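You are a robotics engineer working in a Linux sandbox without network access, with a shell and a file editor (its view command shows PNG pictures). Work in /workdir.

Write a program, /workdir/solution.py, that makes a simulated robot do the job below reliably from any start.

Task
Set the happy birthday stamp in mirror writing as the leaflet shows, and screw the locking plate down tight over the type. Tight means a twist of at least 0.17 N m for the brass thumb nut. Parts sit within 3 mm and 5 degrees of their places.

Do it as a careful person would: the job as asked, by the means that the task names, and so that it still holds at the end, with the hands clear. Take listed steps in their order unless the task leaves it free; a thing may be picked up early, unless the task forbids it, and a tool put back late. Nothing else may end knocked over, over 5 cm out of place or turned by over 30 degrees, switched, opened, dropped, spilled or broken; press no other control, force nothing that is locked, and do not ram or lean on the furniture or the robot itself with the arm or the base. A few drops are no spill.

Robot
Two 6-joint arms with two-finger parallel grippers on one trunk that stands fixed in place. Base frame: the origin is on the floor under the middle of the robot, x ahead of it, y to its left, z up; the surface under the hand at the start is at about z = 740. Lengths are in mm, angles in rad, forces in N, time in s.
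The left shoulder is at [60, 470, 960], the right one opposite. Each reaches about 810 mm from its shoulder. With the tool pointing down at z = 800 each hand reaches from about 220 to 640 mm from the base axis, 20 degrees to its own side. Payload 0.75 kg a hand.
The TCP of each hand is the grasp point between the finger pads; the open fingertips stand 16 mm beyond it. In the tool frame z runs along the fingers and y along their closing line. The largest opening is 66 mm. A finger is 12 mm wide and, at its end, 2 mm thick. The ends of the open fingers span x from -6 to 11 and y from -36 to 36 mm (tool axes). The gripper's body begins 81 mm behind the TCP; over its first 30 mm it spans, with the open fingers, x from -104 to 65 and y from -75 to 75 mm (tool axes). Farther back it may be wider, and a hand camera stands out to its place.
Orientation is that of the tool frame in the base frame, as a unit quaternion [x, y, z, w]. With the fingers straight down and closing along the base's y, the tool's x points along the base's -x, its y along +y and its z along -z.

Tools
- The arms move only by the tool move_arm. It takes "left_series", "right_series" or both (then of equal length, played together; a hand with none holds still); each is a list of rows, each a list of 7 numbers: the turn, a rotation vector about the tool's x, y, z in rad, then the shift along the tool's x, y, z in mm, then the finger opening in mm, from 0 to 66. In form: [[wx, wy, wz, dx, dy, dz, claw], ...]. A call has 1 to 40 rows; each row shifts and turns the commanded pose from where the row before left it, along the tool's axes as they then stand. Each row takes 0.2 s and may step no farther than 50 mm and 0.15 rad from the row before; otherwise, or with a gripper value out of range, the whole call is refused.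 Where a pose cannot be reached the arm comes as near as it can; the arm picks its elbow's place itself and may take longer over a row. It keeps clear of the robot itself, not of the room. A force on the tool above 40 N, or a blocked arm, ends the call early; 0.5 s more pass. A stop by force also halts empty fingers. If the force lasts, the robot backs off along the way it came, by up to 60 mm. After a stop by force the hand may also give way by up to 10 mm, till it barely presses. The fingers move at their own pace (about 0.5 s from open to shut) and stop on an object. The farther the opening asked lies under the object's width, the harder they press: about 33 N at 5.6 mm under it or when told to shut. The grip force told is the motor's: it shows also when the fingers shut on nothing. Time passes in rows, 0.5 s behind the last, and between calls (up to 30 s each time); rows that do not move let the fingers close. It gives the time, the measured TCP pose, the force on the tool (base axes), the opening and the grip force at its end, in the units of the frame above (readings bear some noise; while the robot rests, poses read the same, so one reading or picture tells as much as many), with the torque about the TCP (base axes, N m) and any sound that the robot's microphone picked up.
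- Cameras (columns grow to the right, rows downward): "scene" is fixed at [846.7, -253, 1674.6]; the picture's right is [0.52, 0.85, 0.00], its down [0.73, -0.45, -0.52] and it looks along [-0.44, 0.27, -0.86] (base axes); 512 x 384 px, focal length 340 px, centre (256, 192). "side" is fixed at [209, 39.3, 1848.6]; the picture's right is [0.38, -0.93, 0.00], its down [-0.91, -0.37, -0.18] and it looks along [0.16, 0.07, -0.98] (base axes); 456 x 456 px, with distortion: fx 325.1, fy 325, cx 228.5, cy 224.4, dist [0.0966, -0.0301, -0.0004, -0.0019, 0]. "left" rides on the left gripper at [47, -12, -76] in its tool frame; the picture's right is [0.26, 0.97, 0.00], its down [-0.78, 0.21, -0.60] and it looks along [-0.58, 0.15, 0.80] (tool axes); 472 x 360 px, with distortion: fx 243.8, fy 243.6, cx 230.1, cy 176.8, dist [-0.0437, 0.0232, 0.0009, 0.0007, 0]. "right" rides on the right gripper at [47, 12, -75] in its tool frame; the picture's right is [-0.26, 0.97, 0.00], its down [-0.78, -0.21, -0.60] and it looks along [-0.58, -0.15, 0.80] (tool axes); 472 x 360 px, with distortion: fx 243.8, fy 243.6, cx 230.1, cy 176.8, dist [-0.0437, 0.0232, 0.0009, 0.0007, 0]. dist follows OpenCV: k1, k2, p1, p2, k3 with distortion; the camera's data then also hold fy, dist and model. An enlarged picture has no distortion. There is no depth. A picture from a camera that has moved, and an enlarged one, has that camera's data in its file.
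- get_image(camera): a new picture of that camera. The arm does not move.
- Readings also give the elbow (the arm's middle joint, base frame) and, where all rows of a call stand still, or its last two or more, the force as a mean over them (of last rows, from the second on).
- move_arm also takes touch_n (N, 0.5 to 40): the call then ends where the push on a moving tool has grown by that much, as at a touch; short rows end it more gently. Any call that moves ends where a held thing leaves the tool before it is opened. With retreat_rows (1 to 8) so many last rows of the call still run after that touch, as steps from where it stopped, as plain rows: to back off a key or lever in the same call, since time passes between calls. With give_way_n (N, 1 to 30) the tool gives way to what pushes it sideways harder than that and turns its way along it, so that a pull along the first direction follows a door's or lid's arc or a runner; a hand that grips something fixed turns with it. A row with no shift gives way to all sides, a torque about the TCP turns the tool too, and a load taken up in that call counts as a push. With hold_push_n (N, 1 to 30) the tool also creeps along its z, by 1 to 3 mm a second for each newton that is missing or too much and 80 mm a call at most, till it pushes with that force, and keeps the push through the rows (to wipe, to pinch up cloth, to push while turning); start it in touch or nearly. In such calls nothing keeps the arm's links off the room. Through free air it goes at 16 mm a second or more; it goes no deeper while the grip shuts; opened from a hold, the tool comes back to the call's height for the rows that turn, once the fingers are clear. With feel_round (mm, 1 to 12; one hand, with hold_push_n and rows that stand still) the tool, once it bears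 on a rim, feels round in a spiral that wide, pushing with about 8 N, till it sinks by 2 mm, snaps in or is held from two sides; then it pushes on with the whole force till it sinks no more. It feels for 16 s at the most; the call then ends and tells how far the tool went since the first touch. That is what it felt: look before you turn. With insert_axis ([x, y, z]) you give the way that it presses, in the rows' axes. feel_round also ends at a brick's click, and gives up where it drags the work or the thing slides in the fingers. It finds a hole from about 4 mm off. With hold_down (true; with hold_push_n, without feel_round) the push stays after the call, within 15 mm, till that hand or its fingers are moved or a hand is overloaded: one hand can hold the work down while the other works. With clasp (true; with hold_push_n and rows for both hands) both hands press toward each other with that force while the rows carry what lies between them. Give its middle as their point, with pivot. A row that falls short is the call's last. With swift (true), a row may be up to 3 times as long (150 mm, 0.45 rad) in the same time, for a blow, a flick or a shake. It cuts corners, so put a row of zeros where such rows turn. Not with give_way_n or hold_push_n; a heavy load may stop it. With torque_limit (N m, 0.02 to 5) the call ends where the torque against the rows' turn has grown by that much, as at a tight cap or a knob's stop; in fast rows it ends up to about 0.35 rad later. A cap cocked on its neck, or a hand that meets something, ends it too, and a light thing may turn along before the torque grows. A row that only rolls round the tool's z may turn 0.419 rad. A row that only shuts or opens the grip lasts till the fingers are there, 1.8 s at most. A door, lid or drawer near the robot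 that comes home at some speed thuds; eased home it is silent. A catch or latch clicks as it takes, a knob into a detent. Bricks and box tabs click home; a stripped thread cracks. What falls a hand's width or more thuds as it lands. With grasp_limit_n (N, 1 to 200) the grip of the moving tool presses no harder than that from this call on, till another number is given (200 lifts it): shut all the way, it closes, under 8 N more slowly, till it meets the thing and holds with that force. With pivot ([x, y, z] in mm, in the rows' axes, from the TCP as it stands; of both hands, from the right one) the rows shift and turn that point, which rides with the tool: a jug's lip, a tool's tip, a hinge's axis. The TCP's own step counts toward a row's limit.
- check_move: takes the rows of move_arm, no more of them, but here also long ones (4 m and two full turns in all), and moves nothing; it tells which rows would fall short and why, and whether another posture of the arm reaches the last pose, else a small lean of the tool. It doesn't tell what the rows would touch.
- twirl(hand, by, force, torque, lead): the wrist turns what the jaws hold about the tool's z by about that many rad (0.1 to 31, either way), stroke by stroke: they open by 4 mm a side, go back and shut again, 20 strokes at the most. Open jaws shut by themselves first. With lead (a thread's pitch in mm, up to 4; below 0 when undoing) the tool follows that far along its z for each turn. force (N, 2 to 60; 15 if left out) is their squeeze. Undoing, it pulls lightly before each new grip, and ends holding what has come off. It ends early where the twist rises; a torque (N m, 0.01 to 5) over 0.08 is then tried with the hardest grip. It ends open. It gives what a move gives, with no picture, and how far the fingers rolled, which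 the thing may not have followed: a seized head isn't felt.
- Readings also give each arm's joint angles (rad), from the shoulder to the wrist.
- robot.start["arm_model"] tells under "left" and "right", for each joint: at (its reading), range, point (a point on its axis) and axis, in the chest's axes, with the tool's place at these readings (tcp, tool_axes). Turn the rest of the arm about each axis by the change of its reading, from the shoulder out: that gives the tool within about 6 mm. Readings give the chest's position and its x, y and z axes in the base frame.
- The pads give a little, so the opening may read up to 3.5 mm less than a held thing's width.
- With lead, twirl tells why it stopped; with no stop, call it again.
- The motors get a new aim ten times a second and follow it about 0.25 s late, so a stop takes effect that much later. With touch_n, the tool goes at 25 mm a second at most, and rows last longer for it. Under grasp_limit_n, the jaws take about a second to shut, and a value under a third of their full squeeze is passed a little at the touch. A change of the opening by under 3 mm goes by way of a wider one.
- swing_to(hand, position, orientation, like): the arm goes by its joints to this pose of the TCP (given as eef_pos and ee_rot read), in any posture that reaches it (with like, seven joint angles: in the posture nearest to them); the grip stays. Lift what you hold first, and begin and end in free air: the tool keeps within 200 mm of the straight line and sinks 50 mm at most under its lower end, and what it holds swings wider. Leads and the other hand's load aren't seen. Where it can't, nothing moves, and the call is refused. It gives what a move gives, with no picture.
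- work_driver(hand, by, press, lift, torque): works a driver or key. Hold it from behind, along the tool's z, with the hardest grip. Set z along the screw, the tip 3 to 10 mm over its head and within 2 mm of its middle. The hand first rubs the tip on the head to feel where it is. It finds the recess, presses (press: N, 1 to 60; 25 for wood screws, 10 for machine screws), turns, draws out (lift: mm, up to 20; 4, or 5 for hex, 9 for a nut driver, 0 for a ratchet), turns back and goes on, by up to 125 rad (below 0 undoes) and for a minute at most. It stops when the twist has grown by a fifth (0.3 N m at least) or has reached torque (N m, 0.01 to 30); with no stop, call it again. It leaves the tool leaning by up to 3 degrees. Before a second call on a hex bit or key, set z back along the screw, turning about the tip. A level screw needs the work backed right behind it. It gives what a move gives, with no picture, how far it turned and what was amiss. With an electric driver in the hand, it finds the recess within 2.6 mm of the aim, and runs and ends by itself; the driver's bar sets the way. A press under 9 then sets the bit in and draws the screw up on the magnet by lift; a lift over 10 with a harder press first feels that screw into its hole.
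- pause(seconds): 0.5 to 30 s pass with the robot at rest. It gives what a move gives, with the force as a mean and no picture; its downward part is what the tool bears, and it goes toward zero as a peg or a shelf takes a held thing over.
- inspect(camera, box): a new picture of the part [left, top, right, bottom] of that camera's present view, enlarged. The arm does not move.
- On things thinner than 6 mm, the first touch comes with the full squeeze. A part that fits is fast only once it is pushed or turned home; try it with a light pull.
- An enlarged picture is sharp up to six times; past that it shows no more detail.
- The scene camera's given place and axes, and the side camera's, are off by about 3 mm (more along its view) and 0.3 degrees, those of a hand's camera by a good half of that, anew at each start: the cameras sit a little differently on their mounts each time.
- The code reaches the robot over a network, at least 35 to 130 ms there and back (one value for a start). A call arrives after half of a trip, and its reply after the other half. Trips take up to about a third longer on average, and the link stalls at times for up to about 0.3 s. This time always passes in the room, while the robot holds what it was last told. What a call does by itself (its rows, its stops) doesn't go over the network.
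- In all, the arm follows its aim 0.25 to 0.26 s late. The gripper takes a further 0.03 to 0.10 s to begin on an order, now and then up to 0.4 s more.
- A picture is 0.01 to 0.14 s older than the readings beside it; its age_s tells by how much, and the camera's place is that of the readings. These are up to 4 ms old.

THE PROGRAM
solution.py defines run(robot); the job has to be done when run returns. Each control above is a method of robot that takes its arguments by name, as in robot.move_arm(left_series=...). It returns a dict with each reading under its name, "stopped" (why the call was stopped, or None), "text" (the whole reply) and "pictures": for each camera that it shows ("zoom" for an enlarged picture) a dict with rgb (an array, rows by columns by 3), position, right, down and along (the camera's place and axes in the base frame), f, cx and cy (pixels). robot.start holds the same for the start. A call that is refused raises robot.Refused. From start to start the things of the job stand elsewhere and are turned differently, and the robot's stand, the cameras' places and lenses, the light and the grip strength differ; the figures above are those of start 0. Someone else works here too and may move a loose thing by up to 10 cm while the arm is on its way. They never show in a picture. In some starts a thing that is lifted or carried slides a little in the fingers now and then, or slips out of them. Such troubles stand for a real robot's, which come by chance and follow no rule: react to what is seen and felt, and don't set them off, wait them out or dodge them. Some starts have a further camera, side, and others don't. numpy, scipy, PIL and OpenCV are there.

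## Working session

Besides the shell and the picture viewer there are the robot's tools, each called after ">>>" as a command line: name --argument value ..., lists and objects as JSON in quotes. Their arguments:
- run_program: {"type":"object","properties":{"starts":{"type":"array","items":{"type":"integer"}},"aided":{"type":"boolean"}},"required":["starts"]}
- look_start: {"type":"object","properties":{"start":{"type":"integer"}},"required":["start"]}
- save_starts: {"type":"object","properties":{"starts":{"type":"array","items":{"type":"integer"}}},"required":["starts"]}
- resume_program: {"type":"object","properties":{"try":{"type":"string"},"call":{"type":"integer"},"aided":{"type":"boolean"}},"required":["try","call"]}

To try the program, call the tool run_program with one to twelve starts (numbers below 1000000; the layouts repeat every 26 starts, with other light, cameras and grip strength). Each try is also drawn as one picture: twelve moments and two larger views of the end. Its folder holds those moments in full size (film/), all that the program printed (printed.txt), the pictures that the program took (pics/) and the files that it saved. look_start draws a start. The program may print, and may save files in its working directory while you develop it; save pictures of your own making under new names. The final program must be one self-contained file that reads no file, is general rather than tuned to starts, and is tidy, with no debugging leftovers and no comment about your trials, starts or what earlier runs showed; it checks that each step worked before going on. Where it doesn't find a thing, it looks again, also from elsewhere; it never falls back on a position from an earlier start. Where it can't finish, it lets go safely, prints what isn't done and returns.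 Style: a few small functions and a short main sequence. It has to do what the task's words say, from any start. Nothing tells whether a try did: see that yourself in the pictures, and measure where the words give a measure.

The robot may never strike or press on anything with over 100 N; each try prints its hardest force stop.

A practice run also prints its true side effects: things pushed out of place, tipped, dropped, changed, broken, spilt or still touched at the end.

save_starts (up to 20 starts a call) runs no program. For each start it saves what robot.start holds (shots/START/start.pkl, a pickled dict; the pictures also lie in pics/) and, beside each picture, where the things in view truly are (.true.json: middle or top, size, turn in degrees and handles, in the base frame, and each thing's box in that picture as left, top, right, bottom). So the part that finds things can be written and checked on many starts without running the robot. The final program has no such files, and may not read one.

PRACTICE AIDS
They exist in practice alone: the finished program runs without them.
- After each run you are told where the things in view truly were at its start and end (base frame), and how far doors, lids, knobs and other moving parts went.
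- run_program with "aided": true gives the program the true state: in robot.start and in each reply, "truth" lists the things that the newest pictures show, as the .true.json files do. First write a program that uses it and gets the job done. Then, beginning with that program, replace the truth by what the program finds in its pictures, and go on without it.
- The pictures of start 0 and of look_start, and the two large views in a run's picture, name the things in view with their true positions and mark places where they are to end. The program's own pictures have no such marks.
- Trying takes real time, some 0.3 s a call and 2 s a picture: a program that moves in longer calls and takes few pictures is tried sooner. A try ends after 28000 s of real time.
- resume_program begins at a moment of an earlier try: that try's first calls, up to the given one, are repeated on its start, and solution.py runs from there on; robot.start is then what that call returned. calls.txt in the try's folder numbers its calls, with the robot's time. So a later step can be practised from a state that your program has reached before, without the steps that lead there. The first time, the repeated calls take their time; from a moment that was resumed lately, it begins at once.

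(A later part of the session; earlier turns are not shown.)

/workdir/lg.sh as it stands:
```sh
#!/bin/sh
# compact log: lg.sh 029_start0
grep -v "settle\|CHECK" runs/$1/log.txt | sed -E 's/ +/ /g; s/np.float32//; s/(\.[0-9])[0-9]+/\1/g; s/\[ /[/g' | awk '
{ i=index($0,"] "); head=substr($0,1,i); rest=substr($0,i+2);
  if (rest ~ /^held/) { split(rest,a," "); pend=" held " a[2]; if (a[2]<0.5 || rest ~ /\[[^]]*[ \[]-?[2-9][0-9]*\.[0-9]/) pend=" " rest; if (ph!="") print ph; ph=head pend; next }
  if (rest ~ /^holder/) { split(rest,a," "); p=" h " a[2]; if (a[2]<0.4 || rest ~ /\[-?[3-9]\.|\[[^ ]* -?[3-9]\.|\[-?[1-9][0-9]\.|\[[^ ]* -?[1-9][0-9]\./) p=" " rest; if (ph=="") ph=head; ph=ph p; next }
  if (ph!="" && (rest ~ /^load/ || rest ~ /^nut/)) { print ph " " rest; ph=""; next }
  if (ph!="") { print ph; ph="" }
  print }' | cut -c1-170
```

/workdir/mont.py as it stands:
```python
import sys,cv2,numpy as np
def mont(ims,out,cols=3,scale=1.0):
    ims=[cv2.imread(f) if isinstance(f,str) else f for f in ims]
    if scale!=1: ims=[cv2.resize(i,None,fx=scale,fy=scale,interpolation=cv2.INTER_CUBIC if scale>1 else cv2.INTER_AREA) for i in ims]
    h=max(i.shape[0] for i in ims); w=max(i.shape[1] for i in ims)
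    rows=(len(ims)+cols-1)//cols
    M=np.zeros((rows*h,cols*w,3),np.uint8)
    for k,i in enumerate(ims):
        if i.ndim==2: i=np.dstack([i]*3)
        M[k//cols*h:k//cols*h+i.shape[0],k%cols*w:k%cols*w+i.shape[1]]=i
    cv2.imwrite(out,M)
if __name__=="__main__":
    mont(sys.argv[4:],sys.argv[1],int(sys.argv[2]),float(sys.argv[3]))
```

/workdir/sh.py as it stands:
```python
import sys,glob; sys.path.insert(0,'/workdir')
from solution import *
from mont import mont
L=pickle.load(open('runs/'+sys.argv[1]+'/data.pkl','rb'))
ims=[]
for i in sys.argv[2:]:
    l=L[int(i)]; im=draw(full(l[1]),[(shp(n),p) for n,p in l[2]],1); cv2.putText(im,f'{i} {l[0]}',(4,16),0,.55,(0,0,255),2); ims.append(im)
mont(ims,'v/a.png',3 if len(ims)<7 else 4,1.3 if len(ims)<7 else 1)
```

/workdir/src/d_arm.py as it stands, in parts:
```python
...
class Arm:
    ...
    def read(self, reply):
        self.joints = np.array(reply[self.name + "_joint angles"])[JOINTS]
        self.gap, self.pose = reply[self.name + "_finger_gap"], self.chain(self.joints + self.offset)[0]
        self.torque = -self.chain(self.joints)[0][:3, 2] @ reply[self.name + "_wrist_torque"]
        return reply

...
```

```bash
cd /workdir; for s in 1 15; do echo == $s; ./lg.sh 031_start$s | awk '/plan plate/{p=1} p' | grep -v " nut 0\.[4-9]\|stroke 2.7\|plan nut\|hover" | head -70; done | cut -c1-190
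```

```text
== 1
[173 t891 c485] plan plate [644. 33. 759.] left 35.7 False tilt 32.1 327
[174 t912 c493] put [-1.3 2.8 -0.6 0.1 -0.1 -0.3]
[175 t917 c497] plan plate [624. 46. 759.] left 13.2 True tilt 45.8 158
[176 t931 c504] held 0.6
[177 t933 c506] held 0.7 holder 0.7 [-3.3 0.4 -0.1 -0.1 0.1 -0.4] load [-1.9 1.4 58.7 0.2 -0.6 0.1]
[178 t937 c509] held 0.7 h 0.6 load [0.1 -2.6 31.1 -0.8 0.3 -0.0]
[179 t937 c509] line [1.4 0.4 1.5] 0.4
[179 t939 c511] held 0.7 h 0.5 load [-2.8 -3.1 32.7 -1.3 0.7 0. ]
[180 t939 c511] line [-1.3 0.2 -1.4] -0.0
[180 t940 c513] held 0.7 h 0.5 load [-2.3 -4.6 32.6 -1.4 0.6 0.1 ]
[181 t940 c513] line [-0.8 -1.2 -0.9] -1.7
[181 t942 c515] held 0.7 h 0.5 load [-1.9 -2.5 31.6 -1.0 0.3 0. ]
[182 t942 c515] line [-0.6 0.6 -0.6] -0.0
[182 t945 c517] held 0.2 [-0.0 -0.0 0. 0.0 0.1 -0.1] 58.3 h 0.5 load [-2.3 -0.1 19.0 0.1 -0.0 -0.2]
[183 t950 c519] held 0.2 [0.0 -0.1 -0.3 -0. 0.2 -0.1] 58.3 h 0.5 load [-0.7 -1.0 19.4 -0.1 0.4 -0.2]
[184 t955 c521] held 0.2 [0.0 -0.0 -0.2 -0.0 -0.0 -0.0] 58.3 holder 0.5 [-3.2 0.8 0.0 -0.0 0.0 -0.3 ] load [-3.5 -0.7 18.7 0.0 0.5 0.1]
[185 t957 c523] held 0.2 [0.1 -0.0 -0.1 -0.1 -0.0 -0.4] 58.3 h 0.4 load [-4.0 -0.0 36.9 1.0 0.2 0.1]
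[186 t961 c526] held 0.6 [0.4 0.0 -2.3 -0.3 -9.0 -0.1] 58.3 h 0.5 load [-2.4 -3.0 33.1 -1.9 -8.5 -0.4]
[187 t961 c526] line [-0.9 0.4 -0.9] 8.3
[187 t963 c528] held 0.6 h 0.5 load [-1.3 -3. 32.3 -1.2 -8.3 -0.1]
[188 t963 c528] line [0.1 0.3 0.1] 3.2
[188 t966 c530] held 0.7 [-2.0 0.0 5.4 -0.2 16.8 0.1] 58.3 h 0.5 load [-1.2 0.3 18.3 0.4 7.8 -0.1]
[189 t971 c532] held 0.6 h 0.6 load [-1.3 -0.4 17.7 0.1 8.7 0.0]
[190 t975 c534] held 0.6 h 0.6 load [-1.4 -0.6 18.2 0.0 8.7 0.1]
[191 t977 c536] held 0.6 h 0.6 load [-2.0 -1.5 39.3 0.7 8.7 0.1]
[192 t981 c539] held 0.7 h 0.6 load [-3.1 -3.2 32.4 -1.2 0.1 -0.1]
[193 t981 c539] line [-1.5 -0.0 -1.2] 2.1
[193 t983 c541] held 0.7 h 0.6 load [-0.6 -3.5 30.7 -1. -0.2 0.0]
[194 t983 c541] line [0.7 -0.7 0.5] -0.9
[194 t985 c543] held 0.7 h 0.6 load [-2.6 -2.7 31.9 -1.0 -0.0 -0.2]
[195 t985 c543] line [-1.1 0.3 -0.9] 4.5
[195 t988 c545] held 0.7 h 0.7 load [-1.2 0.6 16.9 0.3 -0.4 -0.0]
[196 t992 c547] held 0.7 h 0.5 load [-1.3 0.4 9.2 0.6 -1.1 -0.5]
[197 t997 c549] held 0.6 h 0.6 load [-1.3 -0.8 -0.6 1.1 -1.2 0.4]
[198 t1000 c552] h 0.6
[199 t1000 c552] SET plate 0.7 [0.0 0.6 -0.1 -0.9 0.1 -0.0] 0 None
[200 t1016 c560] held 0.6 [0.5 -1.1 2.7 -1.5 -0.5 0. ] 23.9
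[201 t1020 c562] held 0.6 h 0.5 load [-1.9 -4.6 22.7 -0.2 -0.2 -0.3]
[202 t1023 c564] held 0.6 h 0.5 load [-0.1 -1.5 2.9 -0.2 -0.2 -0.0]
[203 t1028 c566] held 0.6 h 0.5 load [-0.6 1.1 -4.2 0.4 -0.0 0.0]
[213 t1142 c603] stopped stopped in row 19 (right hand): the torque grew by the amount asked; the commanded pose is now the measured one
[213 t1143 c604] stroke -0.3 23.8 -0.0
[214 t1149 c608] stopped stopped in row 2 (right hand): the torque grew by the amount asked; the commanded pose is now the measured one
[214 t1149 c609] stroke -2.7 23.8 -0.0
[215 t1168 c618] held 0.6 [-0.2 0.9 2.1 0.2 0.4 0. ] 24.1
[216 t1173 c620] held 0.7 h 0.6 load [2.4 -0.0 22.5 -0.5 0.4 -0.1]
[217 t1176 c622] held 0.6 h 0.6 load [1.1 0.0 3.9 -0.2 0.2 -0.2]
[218 t1180 c624] held 0.6 h 0.5 load [2.2 -0.5 -7.7 -0.7 0.7 -0.7]
[223 t1219 c648] resync [3.9 12.8 -23.5 -1.4 15.9 3.3]
[223 t1220 c650] h 0.7
[224 t1225 c652] h 0.7
[224 t1231 c655] stud left 23.5 -1.9 198
[224 t1232 c656] stopped stopped in row 4 (left hand): the torque grew by the amount asked; the commanded pose is now the measured one
[231 t1305 c686] stopped stopped in row 14 (left hand): the torque grew by the amount asked; the commanded pose is now the measured one
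[231 t1306 c687] stroke -1.0 23.5 -0.0
[232 t1312 c691] stopped stopped in row 4 (left hand): the torque grew by the amount asked; the commanded pose is now the measured one
[232 t1313 c692] stroke -2.4 24.1 0.0
[232 t1320 c695] resync [4.0 -8.7 26.1 -2.2 -11.3 -2.7]
[232 t1321 c697] h 0.5
[232 t1327 c700] stud right 23.4 2.6 66
[232 t1329 c702] h 0.6
[232 t1334 c705] stud left 23.4 -1.9 198
[232 t1366 c736] twists [0. 0. 0. 0. 0.2 0.1 0.2 0.2 0.1 0.1 0.1 0.0 0.1 0.1 0.1 0.1 0.1 0.2 0.2 0.2 0.2 0.2 0.1 0.1 0.1 0.3 0.1 0.1 0.2 0.4 0.3]
[232 t1514 c873] twists [0. 0. 0. 0. 0.1 0.1 0.1 0.1 0.0 0.0 0.1 0.1 0.1 0.1 0.2 0.1 0.2 0.2 0.2 0.2 0.1 0.1 0.0 0.1 0.1 0.1 0.1 0.2 0.2 0.2 0.2 0.2 0.1 0.1 0.0 0.1 0.1 0
 0.2 0.2 0.1 0.2 0.2 0.1 0.1 0.1 0.1 0.2 0.2 0.1 0.1 0.1 0.1 0.1 0.1 0.1 0.1 0.1 0.1 0.2 0.2 0.2 0.3 0.2 0.2 0.2 0.2 0.1 0.1 0.1 0.1 0.1 0.1 0.1 0.1 0.2 0.2
 0.2 0.2 0.2 0.2 0.2 0.2 0.1 0.1 0.0 0.1 0.1 0.1 0.1 0.2 0.1 0.1 0.1 0.1 0.2 0.1 0.1 0.1 0.1 0.1 0.1 0.1 0.1 0.1 0.1 0.1 0.1 0.1 0.1 0.1 0.1 0.1 0.1 0.1 0.2
 0.2 0.2 0.3 0.3]
[232 t1519 c877] twists [0. 0. 0. 0. 0.3 0.3]
[232 t1552 c908] twists [0. 0. 0. 0. 0.2 0.2 0.2 0.1 0.2 0.2 0.2 0.2 0.2 0.2 0.2 0.1 0.1 0.2 0.2 0.3 0.1 0.1 0.2 0.4 0.2 0.2 0.2 0.3 0.3]
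[232 t1570 c916] resync [14.5 -23.9 4.4 -1.5 10.3 27.0]
== 15
[171 t918 c477] plan plate [587. -12. 759.] right 24.4 False tilt 23.2 358
[172 t940 c485] put [0.9 -1.9 -3.0 -0.0 -0.0 0.0]
[173 t944 c489] plan plate [573. -28. 759.] right 6.9 True tilt 40.1 276
[174 t955 c498] held 0.6
[175 t957 c500] held 0.6 h 0.6 load [-3.0 -0.9 51.8 0.5 1.1 -0.1]
[176 t961 c503] held 0.7 h 0.6 load [0.9 -1.2 28.0 -0.2 -0.8 0.1 ]
[177 t961 c503] line [1.0 0.4 0.9 ] -1.7
[177 t963 c505] held 0.6 h 0.6 load [3.6 -2.6 32.0 -0.5 -1.4 0.1 ]
[178 t963 c505] line [-0.8 1.5 -0.7] -1.7
[178 t964 c507] held 0.7 h 0.6 load [1.8 -1.3 30.3 0.2 -0.8 -0.1]
[179 t964 c507] line [0.6 0.3 0.5] 2.1
[179 t968 c509] held 0.7 h 0.6 load [-0.2 0.3 15.1 0.7 -0.0 -0.1 ]
[180 t972 c511] held 0.6 h 0.7 load [0.4 0.1 7.7 0.7 0.4 -0.0]
[181 t976 c513] held 0.6 h 0.7 load [1.0 -0.6 2.3 0.5 0.6 -0.0]
[182 t980 c516] h 0.6
[183 t980 c516] SET plate 0.7 [0.7 -0.4 -0.0 0.4 -0.1 -0.2] 0 None
[184 t996 c524] held 0.6
[185 t1000 c526] held 0.6 h 0.6 load [0.1 0.0 24.3 0.2 0.4 -0.1]
[186 t1002 c528] held 0.6 h 0.6 load [-0.0 0.2 1.4 0.3 -0.1 0.1]
[187 t1007 c530] held 0.5 h 0.5 load [0.7 0.4 -7.5 0.6 -0.0 -0.0]
[198 t1117 c573] stopped stopped in row 28 (left hand): the torque grew by the amount asked; the commanded pose is now the measured one
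[198 t1118 c574] stroke 0.9 23.4 0.0
[200 t1137 c586] held 0.6
[201 t1141 c588] held 0.7 [-0.0 -0.0 -0.0 -2.4 -0.2 0.0] 23.4 h 0.5 load [3. -0.7 23.3 -2.4 -0.5 0.1]
[202 t1144 c590] held 0.7 h 0.5 load [3.2 -1.9 4.1 -0.9 -0.4 0.5]
[203 t1149 c592] held 0.7 h 0.5 load [1.3 -2.0 -0.3 -0.1 0.2 0.6]
[204 t1152 c595] held 0.7 h 0.5 load [1.1 -2.0 -0.4 -0.2 0.2 0.1]
[205 t1156 c597] held 0.7 h 0.5 load [0.8 -1.2 -0.8 0.1 -0.1 -0.2]
[206 t1160 c600] held 0.7 h 0.5 load [1.4 -0.3 2.1 -0.3 0.0 0.2]
[207 t1164 c602] held 0.6 h 0.5 load [1.3 1.9 -8.1 -0.2 1. 0.7]
[215 t1245 c635] stopped stopped in row 31 (right hand): the torque grew by the amount asked; the commanded pose is now the measured one
[215 t1246 c636] stroke 1.4 23.4 -0.0
[216 t1253 c640] stopped stopped in row 4 (right hand): the torque grew by the amount asked; the commanded pose is now the measured one
[216 t1253 c641] stroke -2.6 23.6 0.0
[216 t1267 c646] h 0.5
[216 t1274 c649] stud right 23.3 2.9 198
[216 t1277 c651] h 0.6
[216 t1282 c653] stud left 23.5 -1.7 66
[216 t1373 c742] twists [0. 0. 0. 0. 0.1 0.1 0.1 0.1 0.1 0.1 0.1 0.1 0.1 0.1 0.1 0.1 0.1 0.1 0.1 0.1 0.1 0.1 0.1 0.1 0.1 0.1 0.1 0.1 0.1 0.1 0.1 0.1 0.1 0.1 0.1 0.2 0.1 0
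 0.1 0.1 0.2 0.2 0.2 0.2 0.1 0.1 0.1 0.2 0.2 0.2 0.2 0.1 0.2 0.2 0.2 0.1 0.1 0.2 0.2 0.2 0.0 0.1 0.0 0.1 0.1 0.0 0.1 0.1 0.1 0.1 0.1 0.2 0.0 0.2 0.2 0.2 0.2
 0.2 0.3 0.2]
[216 t1396 c764] twists [0. 0. 0. 0. 0.1 0.1 0.1 0.1 0.1 0.1 0.1 0.1 0.1 0.1 0.1 0.1 0.1 0.1 0.2 0.1 0.3 0.3]
[216 t1409 c776] twists [0. 0. 0. 0. 0.1 0.1 0.1 0.1 0.1 0.1 0.3 0.3]
[216 t1415 c782] twists [0. 0. 0. 0. 0.1 0.2 0.3 0.3]
[216 t1429 c789] resync [1.0 25.4 -12.8 -0.7 -3.1 -10.1]
```

View /workdir/runs/031_start1/film.png

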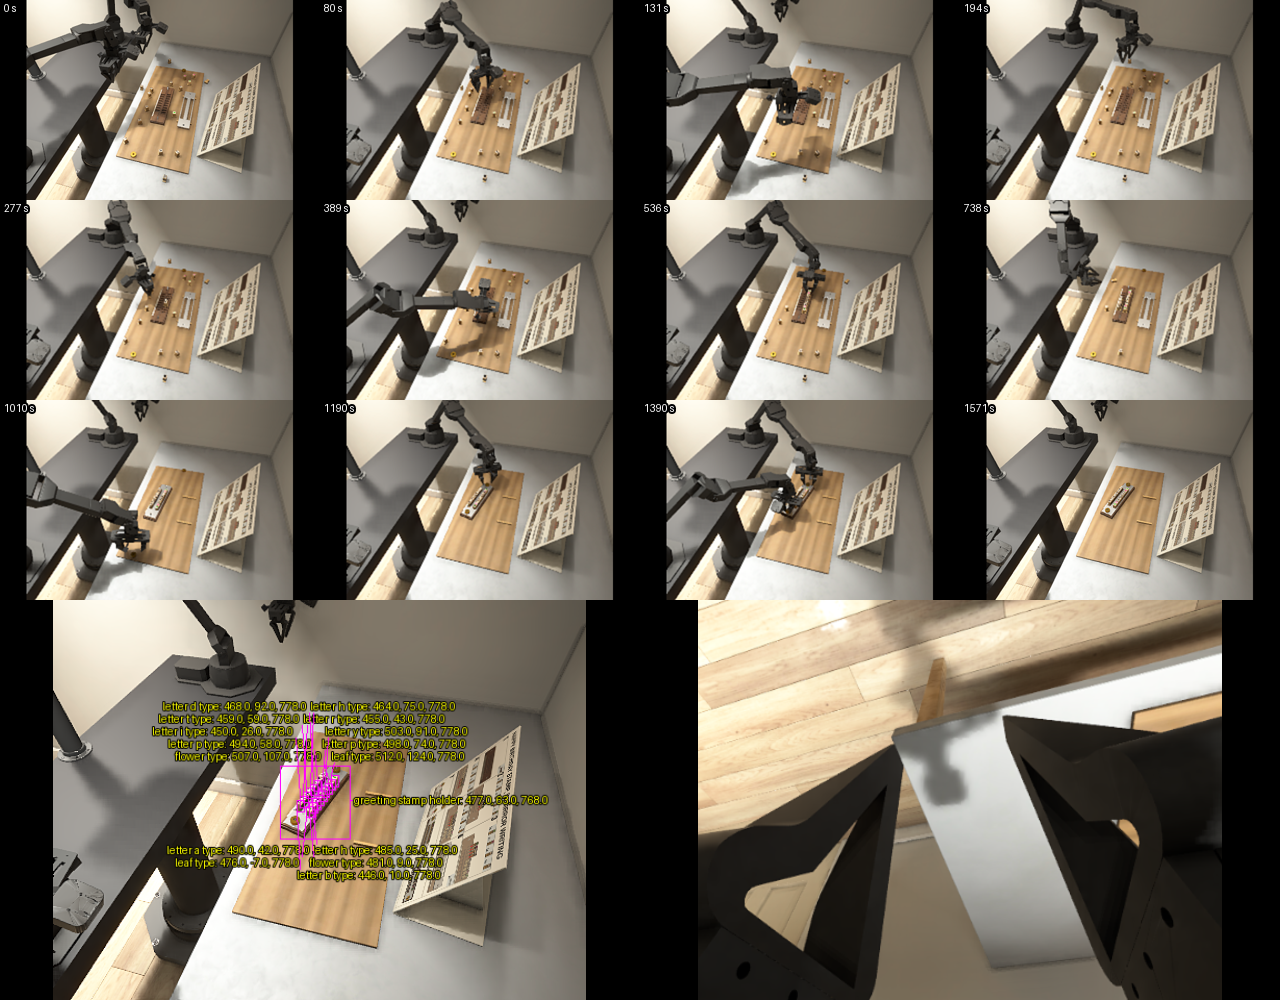

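```bash
cd /workdir; for d in runs/03[01]_*; do echo $d $(stat -c '%y' $d/pics/$(ls $d/pics | head -1) | cut -c12-19) $(stat -c '%y' $d/pics/$(ls $d/pics | tail -1) | cut -c12-19) $(stat -c '%y' $d/log.txt | cut -c12-19) $(stat -c '%y' $d/film.png | cut -c12-19) $(tail -1 $d/printed.txt); done; ./lg.sh 031_start12 | grep -n "plan I\|stopped\|GONE\|missed" | head -30
```

```text
runs/030_start0 00:00:00 00:00:00 21:09:15 00:00:00 cpu 196 t 659.5
runs/030_start1 00:00:00 00:00:00 21:28:26 00:00:00 cpu 412 t 1574.3
runs/030_start12 00:00:00 00:00:00 21:29:40 00:00:00 cpu 327 t 1578.8
runs/030_start15 00:00:00 00:00:00 21:20:06 00:00:00 cpu 246 t 1236.7
runs/030_start19 00:00:00 00:00:00 21:20:05 00:00:00 cpu 205 t 1218.8
runs/030_start7 00:00:00 00:00:00 21:20:26 00:00:00 cpu 197 t 1274.2
runs/031_start1 00:00:00 00:00:00 22:26:28 00:00:00 cpu 213 t 1570.7
runs/031_start12 00:00:00 00:00:00 22:02:11 00:00:00 cpu 289 t 1073.5
runs/031_start15 00:00:00 00:00:00 22:18:28 00:00:00 cpu 202 t 1433.3
runs/031_start7 00:00:00 00:00:00 22:32:36 00:00:00 cpu 635 t 2244.6
121:[117 t636 c311] plan I [394. -194. 763.] right 1.4 True tilt 0.3 343
131:[124 t679 c330] stopped stopped in row 9 (right hand): the force on the tool passed its limit at 46 N (the readings are from after the stop); the commanded pose is now th
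132:[124 t682 c332] stopped stopped in row 7 (right hand): the force on the tool passed its limit at 46 N (the readings are from after the stop); the commanded pose is now th
133:[124 t685 c335] missed 0.0
```

```bash
cd /workdir; ./lg.sh 031_start12 | sed -n '119,175p' | cut -c1-140
```

```text
[116 t636 c311] h 0.5
[117 t636 c311] SET R 0.5 [1.0 0.2 0.8 0.7 0.3 0.2] 0.8 R
[117 t636 c311] plan I [394. -194. 763.] right 1.4 True tilt 0.3 343
[118 t645 c313] hover 0.4 [-0.1 -1.5 3.4 0.7 -0.0 -2.9 ]
[118 t651 c318] held 0.5
[119 t660 c320] held 0.5 h 0.5 load [3.7 1.6 46.4 0.8 -1.9 -0.2]
[120 t663 c322] held 0.4 [-0.0 -0.0 0.0 0.0 0.0 -0.0] 14.1 h 0.5 load [2.5 0.0 8.1 0.0 -0.3 0.3 ]
[121 t667 c324] held 0.4 [0.4 0.0 -0.0 0.1 -0.8 0.0] 14.0 h 0.5 load [0.6 0.4 -0.2 -0.2 -0.3 0.5]
[122 t671 c327] h 0.5
[123 t671 c327] SET I 0.4 [0.7 0.2 1.2 0.2 0.4 0.8] 0.9 I
[123 t671 c327] plan None [332. -256. 760.] right 154.3 False tilt 48.8 1
[124 t677 c329] hover 0.3 [-1.4 -5.8 3.2 1.7 -3.4 0.8]
[124 t679 c330] stopped stopped in row 9 (right hand): the force on the tool passed its limit at 46 N (the readings are from after the stop)
[124 t682 c332] stopped stopped in row 7 (right hand): the force on the tool passed its limit at 46 N (the readings are from after the stop)
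[124 t685 c335] missed 0.0
[124 t688 c337] look round visit
[125 t691 c339] plan None [332. -258. 759.] right 154.2 False tilt 49.3 1
[126 t701 c341] hover 0.3 [-1.3 -5.3 2.5 1.2 -0.1 0.5]
[127 t701 c341] plan B [331. -261. 763.] right 1.4 True tilt 0.2 343
[128 t709 c343] hover 0.4 [-1.4 -2.1 1.1 0.4 0.8 -0.4]
[128 t715 c348] held 0.5
[129 t722 c350] held 0.5 holder 0.4 [1.0 5.8 0.4 0.1 -0.2 1.2] load [0.7 -8.4 38.5 -0.0 -1.1 -1.4]
[130 t725 c352] held 0.5 h 0.5 load [0.3 -2.3 5.3 -0.6 0.1 0.3]
[131 t729 c354] held 0.4 [0.5 -0.0 -0.0 0.0 -0.1 -0.0] 14.0 h 0.5 load [0.1 0.8 3.7 0.6 0.0 -0.3]
[132 t732 c357] held 0.4 [0.0 0.0 0.0 0.0 -0.0 -0.0] 14.0 h 0.5 load [1.3 -1.1 5.9 -0.4 -0.0 0.1 ]
[133 t737 c359] held 0.4 [-0.0 -0.0 0.0 0.0 0.0 0. ] 14.0 h 0.4 load [0.7 0.7 -1.8 -0.1 0.2 -0.3]
[134 t740 c362] h 0.4
[135 t740 c362] SET B 0.4 [0.7 0.1 0.8 0.1 0.2 0.6] 0.9 B
[135 t740 c362] plan H [590. 294. 763.] left 3.1 True tilt 10.0 211
[136 t750 c365] hover 0.6 [-1.1 0.1 0.4 0.1 -0.5 0.2]
[136 t756 c370] held 0.6 [-1.0 -0.2 -0.5 -0.0 -2.9 0.6] 13.8
[137 t760 c372] held 0.7 h 0.6 load [-2.3 -0.3 44.7 -0.1 1.4 0.1]
[138 t763 c374] held 0.6 h 0.5 load [-0.1 -0.4 8.1 0.1 -0.4 -0.2]
[139 t768 c376] held 0.6 h 0.6 load [0.3 -0.5 0.1 0.3 -0.0 -0.0]
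[140 t771 c379] h 0.6
[141 t771 c379] SET H 0.6 [0.3 -0.2 -0.4 0.1 -0.4 -0.3] 0.8 H
[141 t771 c379] plan D [564. 336. 754.] left 2.0 True tilt 10.5 211
[142 t777 c381] hover 0.6 [-2.5 1.3 0.6 0.4 -0.7 0.0]
[142 t783 c386] held 0.6
[143 t789 c388] held 0.6 h 0.6 load [-0.9 -0.0 43.9 -0.1 0.0 0.1]
[144 t791 c390] held 0.6 h 0.5 load [-0.4 -0.6 9.8 -0.1 -0.2 -0.2]
[145 t796 c392] held 0.6 h 0.5 load [0.4 -0.3 -0.5 0.4 0.5 0.0]
[146 t799 c395] h 0.6
[147 t799 c395] SET D 0.5 [-0.0 -0. 0.4 0.6 -0.3 -0.5] 0.8 D
[147 t799 c395] plan A [428. 315. 763.] left 1.8 True tilt 10.0 211
[148 t803 c397] hover 0.6 [-1.7 -2.9 0.3 0.3 -0.1 -0.6]
[148 t808 c401] held 0.6
[149 t811 c403] held 0.6 h 0.6 load [-2.4 -0.7 42.7 -0.0 0.2 0.2]
[150 t814 c405] held 0.6 h 0.6 load [-0.6 -1.7 8.2 0. -0.0 0.0]
[151 t819 c407] held 0.6 h 0.6 load [0.8 0.1 -0.5 0.6 -0.1 -0.4]
[152 t822 c410] h 0.6
[153 t822 c410] SET A 0.6 [-0.3 0.2 -0.4 0.0 0.2 -1.0] 0.8 A
[153 t822 c410] plan Y [628. -184. 768.] right 11.0 False tilt 20.1 324
[154 t833 c413] hover 0.4 [-1.7 2.8 -0.2 0.3 1.4 -0.6]
[154 t840 c419] held 0.5
[155 t840 c419] rest 0 0.4
[155 t846 c421] held 0.6
```

```bash
cd /workdir; ./lg.sh 031_start7 | awk '/plan plate/{p=1} p' | grep -v " nut 0\.[4-9]\|stroke 2.7\|look round\|witness" | head -70 | cut -c1-160; grep survey runs/031_start7/log.txt
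```

```text
[159 t823 c429] plan plate [587. -13. 759.] right 23.6 False tilt 23.2 358
[160 t830 c431] hover 0.8 [-0.4 -0.0 1.2 -1.3 -0.5 0.4]
[160 t837 c436] put [-0.0 1.5 -4.7 0.6 0.4 0.1]
[161 t842 c440] hover 0.8 [0.6 2.1 0.8 -1.2 -0.8 0.9]
[161 t842 c440] plan plate [569. -27. 760.] right 5.6 True tilt 30.8 262
[162 t844 c442] hover 0.8 [0.7 -1.0 0.7 0.8 0.2 -0.2]
[162 t852 c448] held 0.6
[163 t855 c450] held 0.6 h 0.6 load [2.4 2.1 56.9 0.1 0.6 0.2]
[164 t859 c453] held 0.7 h 0.6 load [4.5 -2.0 30.7 -0.3 -0.9 0.1]
[165 t859 c453] line [1.6 -0.1 -1.0] -2.9
[165 t860 c455] held 0.7 h 0.6 load [3.5 -2.3 30.1 -0.3 -0.8 -0.1]
[166 t860 c455] line [0.8 -0.5 -0.5 ] 1.9
[166 t864 c457] held 0.7 h 0.6 load [1.8 -1.4 24.7 0.2 0.3 -0.3]
[167 t868 c459] held 0.7 h 0.6 load [4.2 -2.1 24.6 0.1 0.5 -0.5]
[168 t873 c461] held 0.7 h 0.6 load [4.9 -2.6 24.6 -0.0 0.8 -0.4]
[169 t875 c463] held 0.6 h 0.6 load [3.4 -1.8 40.0 0.2 0.5 -0.6]
[170 t879 c466] held 0.7 h 0.6 load [2.6 -4.1 30.5 -0.7 -0.8 -0.1]
[171 t879 c466] line [-0.1 -2.2 0.0] 3.2
[171 t881 c468] held 0.7 h 0.6 load [2.7 -0.8 30.6 0.1 -0.9 0.0]
[172 t881 c468] line [-0.1 1.0 0.1] -1.4
[172 t883 c470] held 0.7 h 0.6 load [3.7 -2.2 31.1 -0.0 -0.9 -0.0]
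[173 t883 c470] line [0.7 -0.2 -0.4] 1.4
[173 t886 c472] held 0.7 h 0.6 load [2.7 -2.6 24.9 0.2 0.2 -0.2]
[174 t891 c474] held 0.7 h 0.6 load [4.6 -3.2 24.9 0.2 0.4 -0.5]
[175 t895 c476] held 0.7 h 0.6 load [5.5 -3.5 24.9 0.0 0.7 -0.5 ]
[176 t898 c478] held 0.6 h 0.6 load [5.1 -3.1 40.4 0.6 1.0 -0.7]
[177 t901 c481] held 0.7 h 0.6 load [4.2 -2.6 32.8 -0.6 -1.0 0.2]
[178 t901 c481] line [0.8 -0.4 -0.6] -3.5
[178 t905 c483] held 0.7 h 0.6 load [3.4 -1.9 24.8 0.0 0.2 -0.1]
[179 t909 c485] held 0.7 h 0.6 load [5.8 -2.4 24.5 -0.0 0.4 -0.5]
[180 t914 c487] held 0.7 h 0.6 load [6.4 -3.1 24.6 -0.1 0.4 -0.4]
[181 t916 c489] held 0.6 h 0.6 load [7.5 -2.5 42.3 0.4 0.6 0.0]
[182 t920 c492] held 0.6 h 0.6 load [4.3 -1.6 30.6 -0.6 -0.9 -0.1]
[183 t920 c492] line [1.5 0.2 -1.0] 2.7
[183 t922 c494] held 0.6 h 0.6 load [2.6 -1.8 29.3 -0.8 -0.4 0.1 ]
[184 t922 c494] line [0.1 -0.1 -0.0] -1.6
[184 t925 c496] held 0.6 h 0.6 load [2.2 -1.4 24.8 -0.2 0.5 -0.0]
[185 t929 c498] held 0.7 h 0.6 load [4.9 -1.9 24.5 -0.3 0.5 0.0]
[186 t934 c500] held 0.6 h 0.6 load [6.1 -1.8 24.4 -0.4 0.8 -0.1]
[187 t936 c502] held 0.6 h 0.6 load [7.2 -2.2 40.7 0.2 1.5 -0.5]
[188 t942 c504] resync [0.7 -42.2 84. 8.2 -41.4 -23.5]
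[188 t943 c506] held 0.5
[188 t944 c507] put [-12.8 17.4 32.0 -0.0 0.6 0.2]
[189 t948 c511] hover 0.3 [-8.6 14.0 0.9 1.9 0.4 0.2]
[189 t948 c511] plan plate [574. -22. 760.] right 22.6 False tilt 13.8 353
[190 t952 c513] hover 0.8 [-3.7 5.2 0.9 -1.9 -1.3 0.2 ]
[190 t960 c519] put [-0.4 1.5 2.5 -0.3 -0.4 0.0]
[191 t965 c523] hover 0.8 [-1.8 2.0 0.4 -1.1 -0.6 -0.1]
[191 t965 c523] plan plate [568. -30. 759.] right 5.2 True tilt 30.7 262
[191 t968 c524] resync [1.6 -11.9 24.0 -3.9 -16.7 -3.7]
[192 t968 c526] hover 0.8 [0.5 -1.3 1.8 0.8 -0.1 -0.4]
[192 t973 c529] missed 0.0
[193 t982 c533] locate plate 0.2 [693.1 -53.9 767.9 0.0 -0.0 8.0]
[194 t989 c535] locate plate 0.8 [566.9 -28.9 757.2 -0.5 0.1 70.7]
[194 t989 c535] plan plate [567. -29. 759.] right 5.4 True tilt 29.5 262
[195 t1008 c537] hover 0.8 [0.1 -1.7 1.6 0.8 -1.1 -0.2]
[195 t1015 c542] missed 0.0
[196 t1026 c546] locate plate 0.3 [467.5 -40.6 767. 0.1 0.4 -20.8]
[197 t1033 c548] locate plate 0.8 [581.6 -33.4 757.5 -0.3 -0.1 68.9 ]
[197 t1033 c548] plan plate [582. -33. 759.] right 6.3 True tilt 30.1 262
[198 t1052 c550] hover 0.8 [0.2 -0.6 2.3 1.4 -0.3 -0.2]
[198 t1060 c555] missed 0.0
[199 t1069 c559] locate plate 0.2 [710.6 81.2 792.4 0. 0.3 26.6]
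[200 t1076 c561] locate plate 0.8 [602.8 -37.3 757.6 0.1 -0.4 -113.5]
[200 t1076 c561] plan plate [603. -37. 759.] right 8.1 True tilt 44.9 157
[201 t1090 c563] hover 0.7 [7.7 1.2 -0.9 -0.5 -0.2 -0.5]
[201 t1101 c571] held 0.7
[202 t1104 c573] held 0.7 holder 0.6 [3.8 -1.4 -0.7 0.1 -0.6 -0.9 ] load [-0.6 0.1 59.7 -0.0 -0.6 1.1]
[203 t1108 c576] held 0.7 h 0.5 load [-0.1 1.4 31.4 1.1 0.7 0.8 ]
[204 t1108 c576] line [-2.9 0.6 2.8] -14.0
[40 t204 c84] survey 20 plate[587, -13, 759] Y[356, -396, 761] H[501, -387, 754] B[449, -337, 768] A[535, -337, 766] P[546, -192, 763] nut[590, -168, 747] I[451, -229, 765] T[513, -139, 764] Y[525, 9, 766] A[328, 362, 759] None[436, 355, 750] R[589, 287, 766] None[680, 259, 750] leaf[600, 224, 766] nut[564, 159, 745] flower[458, 195, 764] leaf[423, 269, 764] H[316, 210, 759] flower[299, 81, 758]
```

```bash
cd /workdir; python - <<'EOF'
import re
for r in ('031_start1','031_start15','028_start0'):
    t=open(f'runs/{r}/log.txt').read()
    for m in re.finditer(r'twists \[([^\]]*)\]',t): print(r,' '.join('%d'%round(100*float(x)) for x in m.group(1).split()[4:]))
EOF
grep -A4 "c526\] \|c537\] " runs/031_start7/log.txt | cut -c1-120; ./lg.sh 031_start7 | awk '/t1108 c576/{p=1} p' | grep -v " nut 0\.[4-9]\|stroke 2.7\|look round\|witness\|line" | head -60 | cut -c1-150
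```

```text
031_start1 21 17 20 22 10 12 12 9 14 13 17 15 18 23 22 29 25 26 16 14 16 35 13 13 21 41 33
031_start1 11 10 17 13 5 8 15 10 19 15 22 18 25 27 28 27 14 10 7 14 15 10 18 22 20 23 20 20 18 10 7 11 17 15 18 23 25 14 21 26 13 11 10 16 22 21 16 18 17 12 10 12 13 10 10 18 22 25 26 30 23 22 20 22 11 15 17 13 16 14 18 19 22 24 20 24 22 28 28 26 15 11 9 17 16 16 13 20 18 13 19 17 21 19 11 15 16 15 19 15 12 16 15 15 17 16 17 12 18 17 16 15 23 20 22 32 33
031_start1 39 39
031_start1 23 25 28 19 29 28 21 21 28 22 27 16 19 23 27 33 17 18 21 41 26 29 28 34 35
031_start15 16 12 12 12 12 15 15 13 13 13 14 15 15 17 12 11 17 19 16 18 13 13 16 17 14 19 17 17 19 10 15 20 12 20 16 18 18 20 22 20 22 18 19 18 20 20 24 21 18 22 21 20 17 19 24 22 24 9 12 8 10 19 9 11 15 11 15 18 24 9 24 27 25 27 29 32 28
031_start15 17 13 15 15 16 13 17 12 17 17 16 19 14 13 22 17 38 37
031_start15 13 11 19 10 15 10 33 34
031_start15 18 22 32 36
028_start0 29 31 34 30 27 21 20 18 29 36 33 34 26 24 19 26 30 41 38 37 18 17 17 20 35 31 33 28 11 26
028_start0 8 9 6 4 6 7 5 5 12 7 10 6 5 7 7 6 7 6 4 5 10 7 3 8 5 2 7 9 6 10
[192 t968 c526]   hover 0.83 [ 0.57 -1.36  1.85  0.85 -0.12 -0.49]
[192 t970 c527]   settle [-1.14  0.35 -1.69]
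[192 t972 c528]   settle [-0.79  0.34 -1.24]
[192 t973 c529]   missed 0.00
[193 t982 c533] locate plate 0.25 [693.13 -53.98 767.91   0.06  -0.07   8.07]
--
[195 t1008 c537]   hover 0.83 [ 0.17 -1.78  1.66  0.84 -1.11 -0.23]
[195 t1010 c538]   settle [-1.32  0.29 -1.84]
[195 t1012 c540]   settle [-1.22 -0.19 -3.  ]
[195 t1013 c541]   settle [ 0.74 -0.85 -1.  ]
[195 t1015 c542]   missed 0.00
[203 t1108 c576] held 0.7 h 0.5 load [-0.1 1.4 31.4 1.1 0.7 0.8 ]
[204 t1110 c578] held 0.7 h 0.5 load [-2.7 2.2 34.1 0.5 1.5 -0.4]
[205 t1111 c580] held 0.7 h 0.5 load [-4.4 3.6 36.3 1.3 2.3 0.0]
[206 t1113 c582] held 0.7 h 0.5 load [-4.2 3.2 36.3 0.8 2.3 -0.2]
[207 t1116 c584] held 0.6 h 0.5 load [-2.5 0.4 24.7 -0.0 -0.5 -0.1]
[208 t1121 c586] held 0.7 h 0.5 load [-4.5 2.6 24.4 0.5 -0.6 -0.9]
[209 t1126 c588] held 0.7 h 0.5 load [-4.8 2.5 24.3 0.7 -0.6 -1.0]
[210 t1128 c590] held 0.7 h 0.6 load [-1.7 3.0 41.9 0.8 -1.1 -0.9]
[211 t1131 c593] held 0.7 h 0.4 load [-2. 1.5 30.2 1.0 0.5 -0.4]
[212 t1136 c595] held 0.7 h 0.5 load [-3.0 2.2 31.1 1.7 0.9 -0.1]
[213 t1139 c597] held 0.7 h 0.6 load [-2.0 0.7 24.3 0.5 -0.7 0.3]
[214 t1143 c599] held 0.7 h 0.5 load [-3.5 1.7 24.0 0.9 -0.7 0.3]
[215 t1148 c601] held 0.7 h 0.4 load [-4.5 2.8 23.8 0.9 -0.8 1.1]
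[216 t1150 c603] held 0.7 holder 0.5 [-4.3 -2.1 -0.7 0.0 -0.5 1.1] load [2.0 2.9 41.5 0.8 -1.1 -0.2]
[217 t1154 c606] held 0.7 holder 0.5 [3.0 0.2 -0.3 0.4 -0.3 -0.7 ] load [-3.5 0.1 30.1 0.7 0.5 0.8]
[218 t1156 c608] held 0.7 h 0.5 load [-3.4 2.6 30.3 0.7 0.4 -0.3]
[219 t1157 c610] held 0.7 h 0.5 load [-3.4 1.8 29.2 0.6 0.2 -0.2]
[220 t1160 c612] held 0.7 h 0.5 load [-3.2 2.5 25.0 0.2 -0.7 -0.4]
[221 t1165 c614] held 0.7 h 0.6 load [-6.5 4.3 24.3 0.6 -0.6 -1.5]
[222 t1170 c616] held 0.7 h 0.5 load [-7.6 4.6 24.1 0.8 -0.7 -1.6]
[223 t1172 c618] held 0.7 h 0.5 load [-5.5 4.3 38.9 0.9 -1.1 -1.7]
[224 t1176 c621] held 0.7 h 0.6 load [-1.7 0.9 30.5 0.9 0.6 -0.0]
[225 t1178 c623] held 0.7 h 0.6 load [-3.2 1.3 33.1 1.3 1.3 -0.0]
[226 t1179 c625] held 0.7 h 0.6 load [-1.7 2.7 33.4 1.6 1.3 0.0]
[227 t1181 c627] held 0.7 h 0.5 load [-3.6 4.3 34.6 1.5 1.7 -0.6]
[228 t1183 c629] held 0.7 h 0.6 load [-4.5 1.4 35.8 1.6 2.2 0.3]
[229 t1184 c631] held 0.7 h 0.5 load [-3.0 3.4 33.9 2.1 1.5 0.3 ]
[230 t1188 c633] held 0.6 h 0.6 load [-2.3 2.7 25.4 1.1 -0.5 0.1]
[231 t1192 c635] held 0.6 h 0.5 load [-4.8 4.2 24.3 1.0 -0.8 0.1]
[232 t1197 c637] held 0.6 h 0.5 load [-5.3 5.5 24.6 0.8 -0.8 -1.6]
[233 t1199 c639] held 0.6 h 0.6 load [-5.0 3.8 39.8 0.3 -1.0 -0.3]
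[234 t1205 c641] resync [12.3 -75.7 136.1 50.8 -49.0 -55.9]
[234 t1205 c643] held 0.6
[234 t1206 c644] put [-8.6 -16.1 34.8 -1.7 1.6 -0.7]
[235 t1211 c648] hover 0.8 [-8.1 -15.7 -1.1 0.2 -0.1 -1.0]
[235 t1211 c648] plan plate [572. -5. 758.] right inf True tilt 50.1 0
[235 t1216 c649] resync [12.6 -30.7 37.8 14.8 -23. 12.2]
[236 t1217 c651] locate plate 0.3 [656.0 -96.1 793.7 -0.1 0. -2.0]
[237 t1225 c653] locate plate 0.8 [570.1 2.2 756.7 -0.0 -0.6 -90.5]
[237 t1225 c653] plan plate [570. 2. 758.] right inf True tilt 50.4 0
[238 t1253 c656] locate plate 0.2 [656. 37.8 792.8 -0.1 -0.0 -7.8]
[239 t1262 c658] locate plate 0.8 [571.9 2.2 757.4 -0.4 -0.2 89.5]
[239 t1262 c658] plan plate [572. 2. 759.] right 25.1 False tilt 23.6 358
[240 t1291 c661] hover 0.8 [-0.6 1.1 0.4 -0.0 -1.2 0.1]
[240 t1298 c665] put [-0.3 2.0 -4.1 0.3 -0.0 -0.1]
[241 t1303 c669] hover 0.8 [1.0 2.8 1.5 -1.3 -0.8 0.7]
[241 t1303 c669] plan plate [568. -26. 761.] right 6.5 True tilt 30.8 262
[242 t1305 c671] hover 0.8 [-0.0 -1.3 0.6 1.0 0.2 -0.3]
[242 t1316 c679] held 0.7 [-4.6 -0.4 -1.8 0.2 24.9 -0.1] 58.3
[243 t1318 c680] stopped stopped in row 6 (right hand): the held thing left the tool; the commanded pose is now the measured one
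[243 t1319 c682] GONE 0.0
[244 t1324 c684] locate plate 0.3 [649.2 -104.7 757.2 -0.0 -0.2 -9.8]
[245 t1333 c686] locate plate 0.8 [557.8 -41.9 757.7 -0.3 -0.1 80.2]
[245 t1333 c686] plan plate [558. -41. 759.] right 5.9 True tilt 29.7 262
[246 t1360 c688] hover 0.8 [-0.7 -0.7 1.3 1.0 -0.6 -0.1]
[246 t1367 c694] held 0.6
[247 t1370 c696] held 0.6 holder 0.5 [-3.2 0.9 3.2 0.0 -0.3 0.1 ] load [-5.4 1.8 55.5 0.3 0.3 0.4]
[248 t1375 c699] held 0.7 h 0.6 load [4.3 0.0 31.8 -0.4 -1.4 0.2]
[249 t1377 c701] held 0.7 h 0.6 load [2.0 -1.8 30.2 -1.0 -0.6 0.2]
[250 t1381 c703] held 0.7 h 0.6 load [2.2 -1.9 24.9 -0.5 0.2 -0.0]
```

```bash
cd /workdir; for s in 1 15; do echo == $s; grep "  nut \|stroke\|has nut\|stud " runs/031_start$s/log.txt | sed -E 's/ +/ /g; s/\[ /[/g' | awk '/ nut /{printf "%s %s z%s dz%s | ", $1,$5,$8,$NF; next} {print $4,$5,$6,$7}' ; done | cut -c1-150; sed -n '700,704p' runs/031_start1/calls.txt | cut -c1-250; python sh.py 031_start1 181 182 185 220 221 222
```

```text
== 1
stud right 4.80 -2.51
[205 0.64 z30.03 dz15.53] | [206 0.66 z29.78 dz18.32] | stroke 2.75 23.50 0.03
[207 0.62 z28.77 dz18.69] | stroke 2.75 23.50 0.03
[208 0.64 z27.96 dz21.09] | stroke 2.75 23.70 0.06
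[209 0.62 z27.54 dz18.39] | stroke 2.75 23.80 0.04
[210 0.65 z26.07 dz21.49] | stroke 2.75 23.50 0.05
[211 0.54 z25.49 dz17.13] | stroke 2.75 23.40 0.06
[212 0.63 z24.91 dz18.72] | stroke 2.75 23.60 0.09
[213 0.60 z24.73 dz20.62] | stroke -0.36 23.80 -0.04
[214 0.63 z24.16 dz18.03] | stroke -2.73 23.80 -0.01
[220 0.63 z29.88 dz13.28] | [221 0.64 z30.22 dz15.48] | [222 0.59 z30.07 dz] | [223 0.63 z30.04 dz15.98] | [224 nut z0.95 dz] | stud left 23.50 -1.93
[225 0.65 z30.23 dz11.63] | [226 0.65 z30.5 dz] | stroke 2.75 23.30 0.05
[227 0.63 z28.83 dz] | stroke 2.75 23.50 0.04
[228 0.68 z28.39 dz] | stroke 2.75 23.70 0.06
[229 0.66 z26.99 dz] | stroke 2.75 23.60 0.03
[230 0.68 z26.28 dz20.77] | stroke 2.75 23.60 0.12
[231 0.69 z25.16 dz21.08] | stroke -1.00 23.50 -0.05
[232 0.67 z25.03 dz17.51] | stroke -2.44 24.10 0.00
stud right 23.40 2.68
stud left 23.40 -1.92
== 15
stud right 4.90 0.14
[189 0.59 z29.42 dz13.29] | [190 0.63 z29.8 dz15.88] | [191 0.60 z29.51 dz15.94] | [192 0.61 z29.38 dz17.82] | stroke 2.75 23.10 0.08
[193 0.63 z29.2 dz18.61] | stroke 2.75 23.50 0.08
[194 0.65 z28.28 dz19.92] | stroke 2.75 23.50 0.09
[195 0.64 z27.36 dz] | stroke 2.75 23.50 0.06
[196 0.64 z26.37 dz18.78] | stroke 2.75 23.70 0.06
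[197 0.65 z25.39 dz19.95] | stroke 2.75 23.40 0.07
[198 0.65 z24.31 dz21.23] | stroke 0.99 23.40 0.01
[209 0.60 z29.15 dz12.09] | [210 0.65 z29.33 dz16.92] | stroke 2.75 23.30 0.06
[211 0.65 z28.6 dz18.57] | stroke 2.75 23.40 0.04
[212 0.61 z27.94 dz18.51] | stroke 2.75 23.70 0.06
[213 0.60 z26.72 dz] | [214 0.64 z26.88 dz18.11] | stroke 2.75 23.30 0.04
[215 0.59 z25.55 dz17.95] | stroke 1.45 23.40 -0.01
[216 0.63 z25.42 dz17.27] | stroke -2.67 23.60 0.03
stud right 23.30 2.90
stud left 23.50 -1.79
700 1326.7 s move_arm
701 1329.0 s move_arm
702 1329.0 s inspect
703 1332.1 s move_arm
704 1332.8 s move_arm
```

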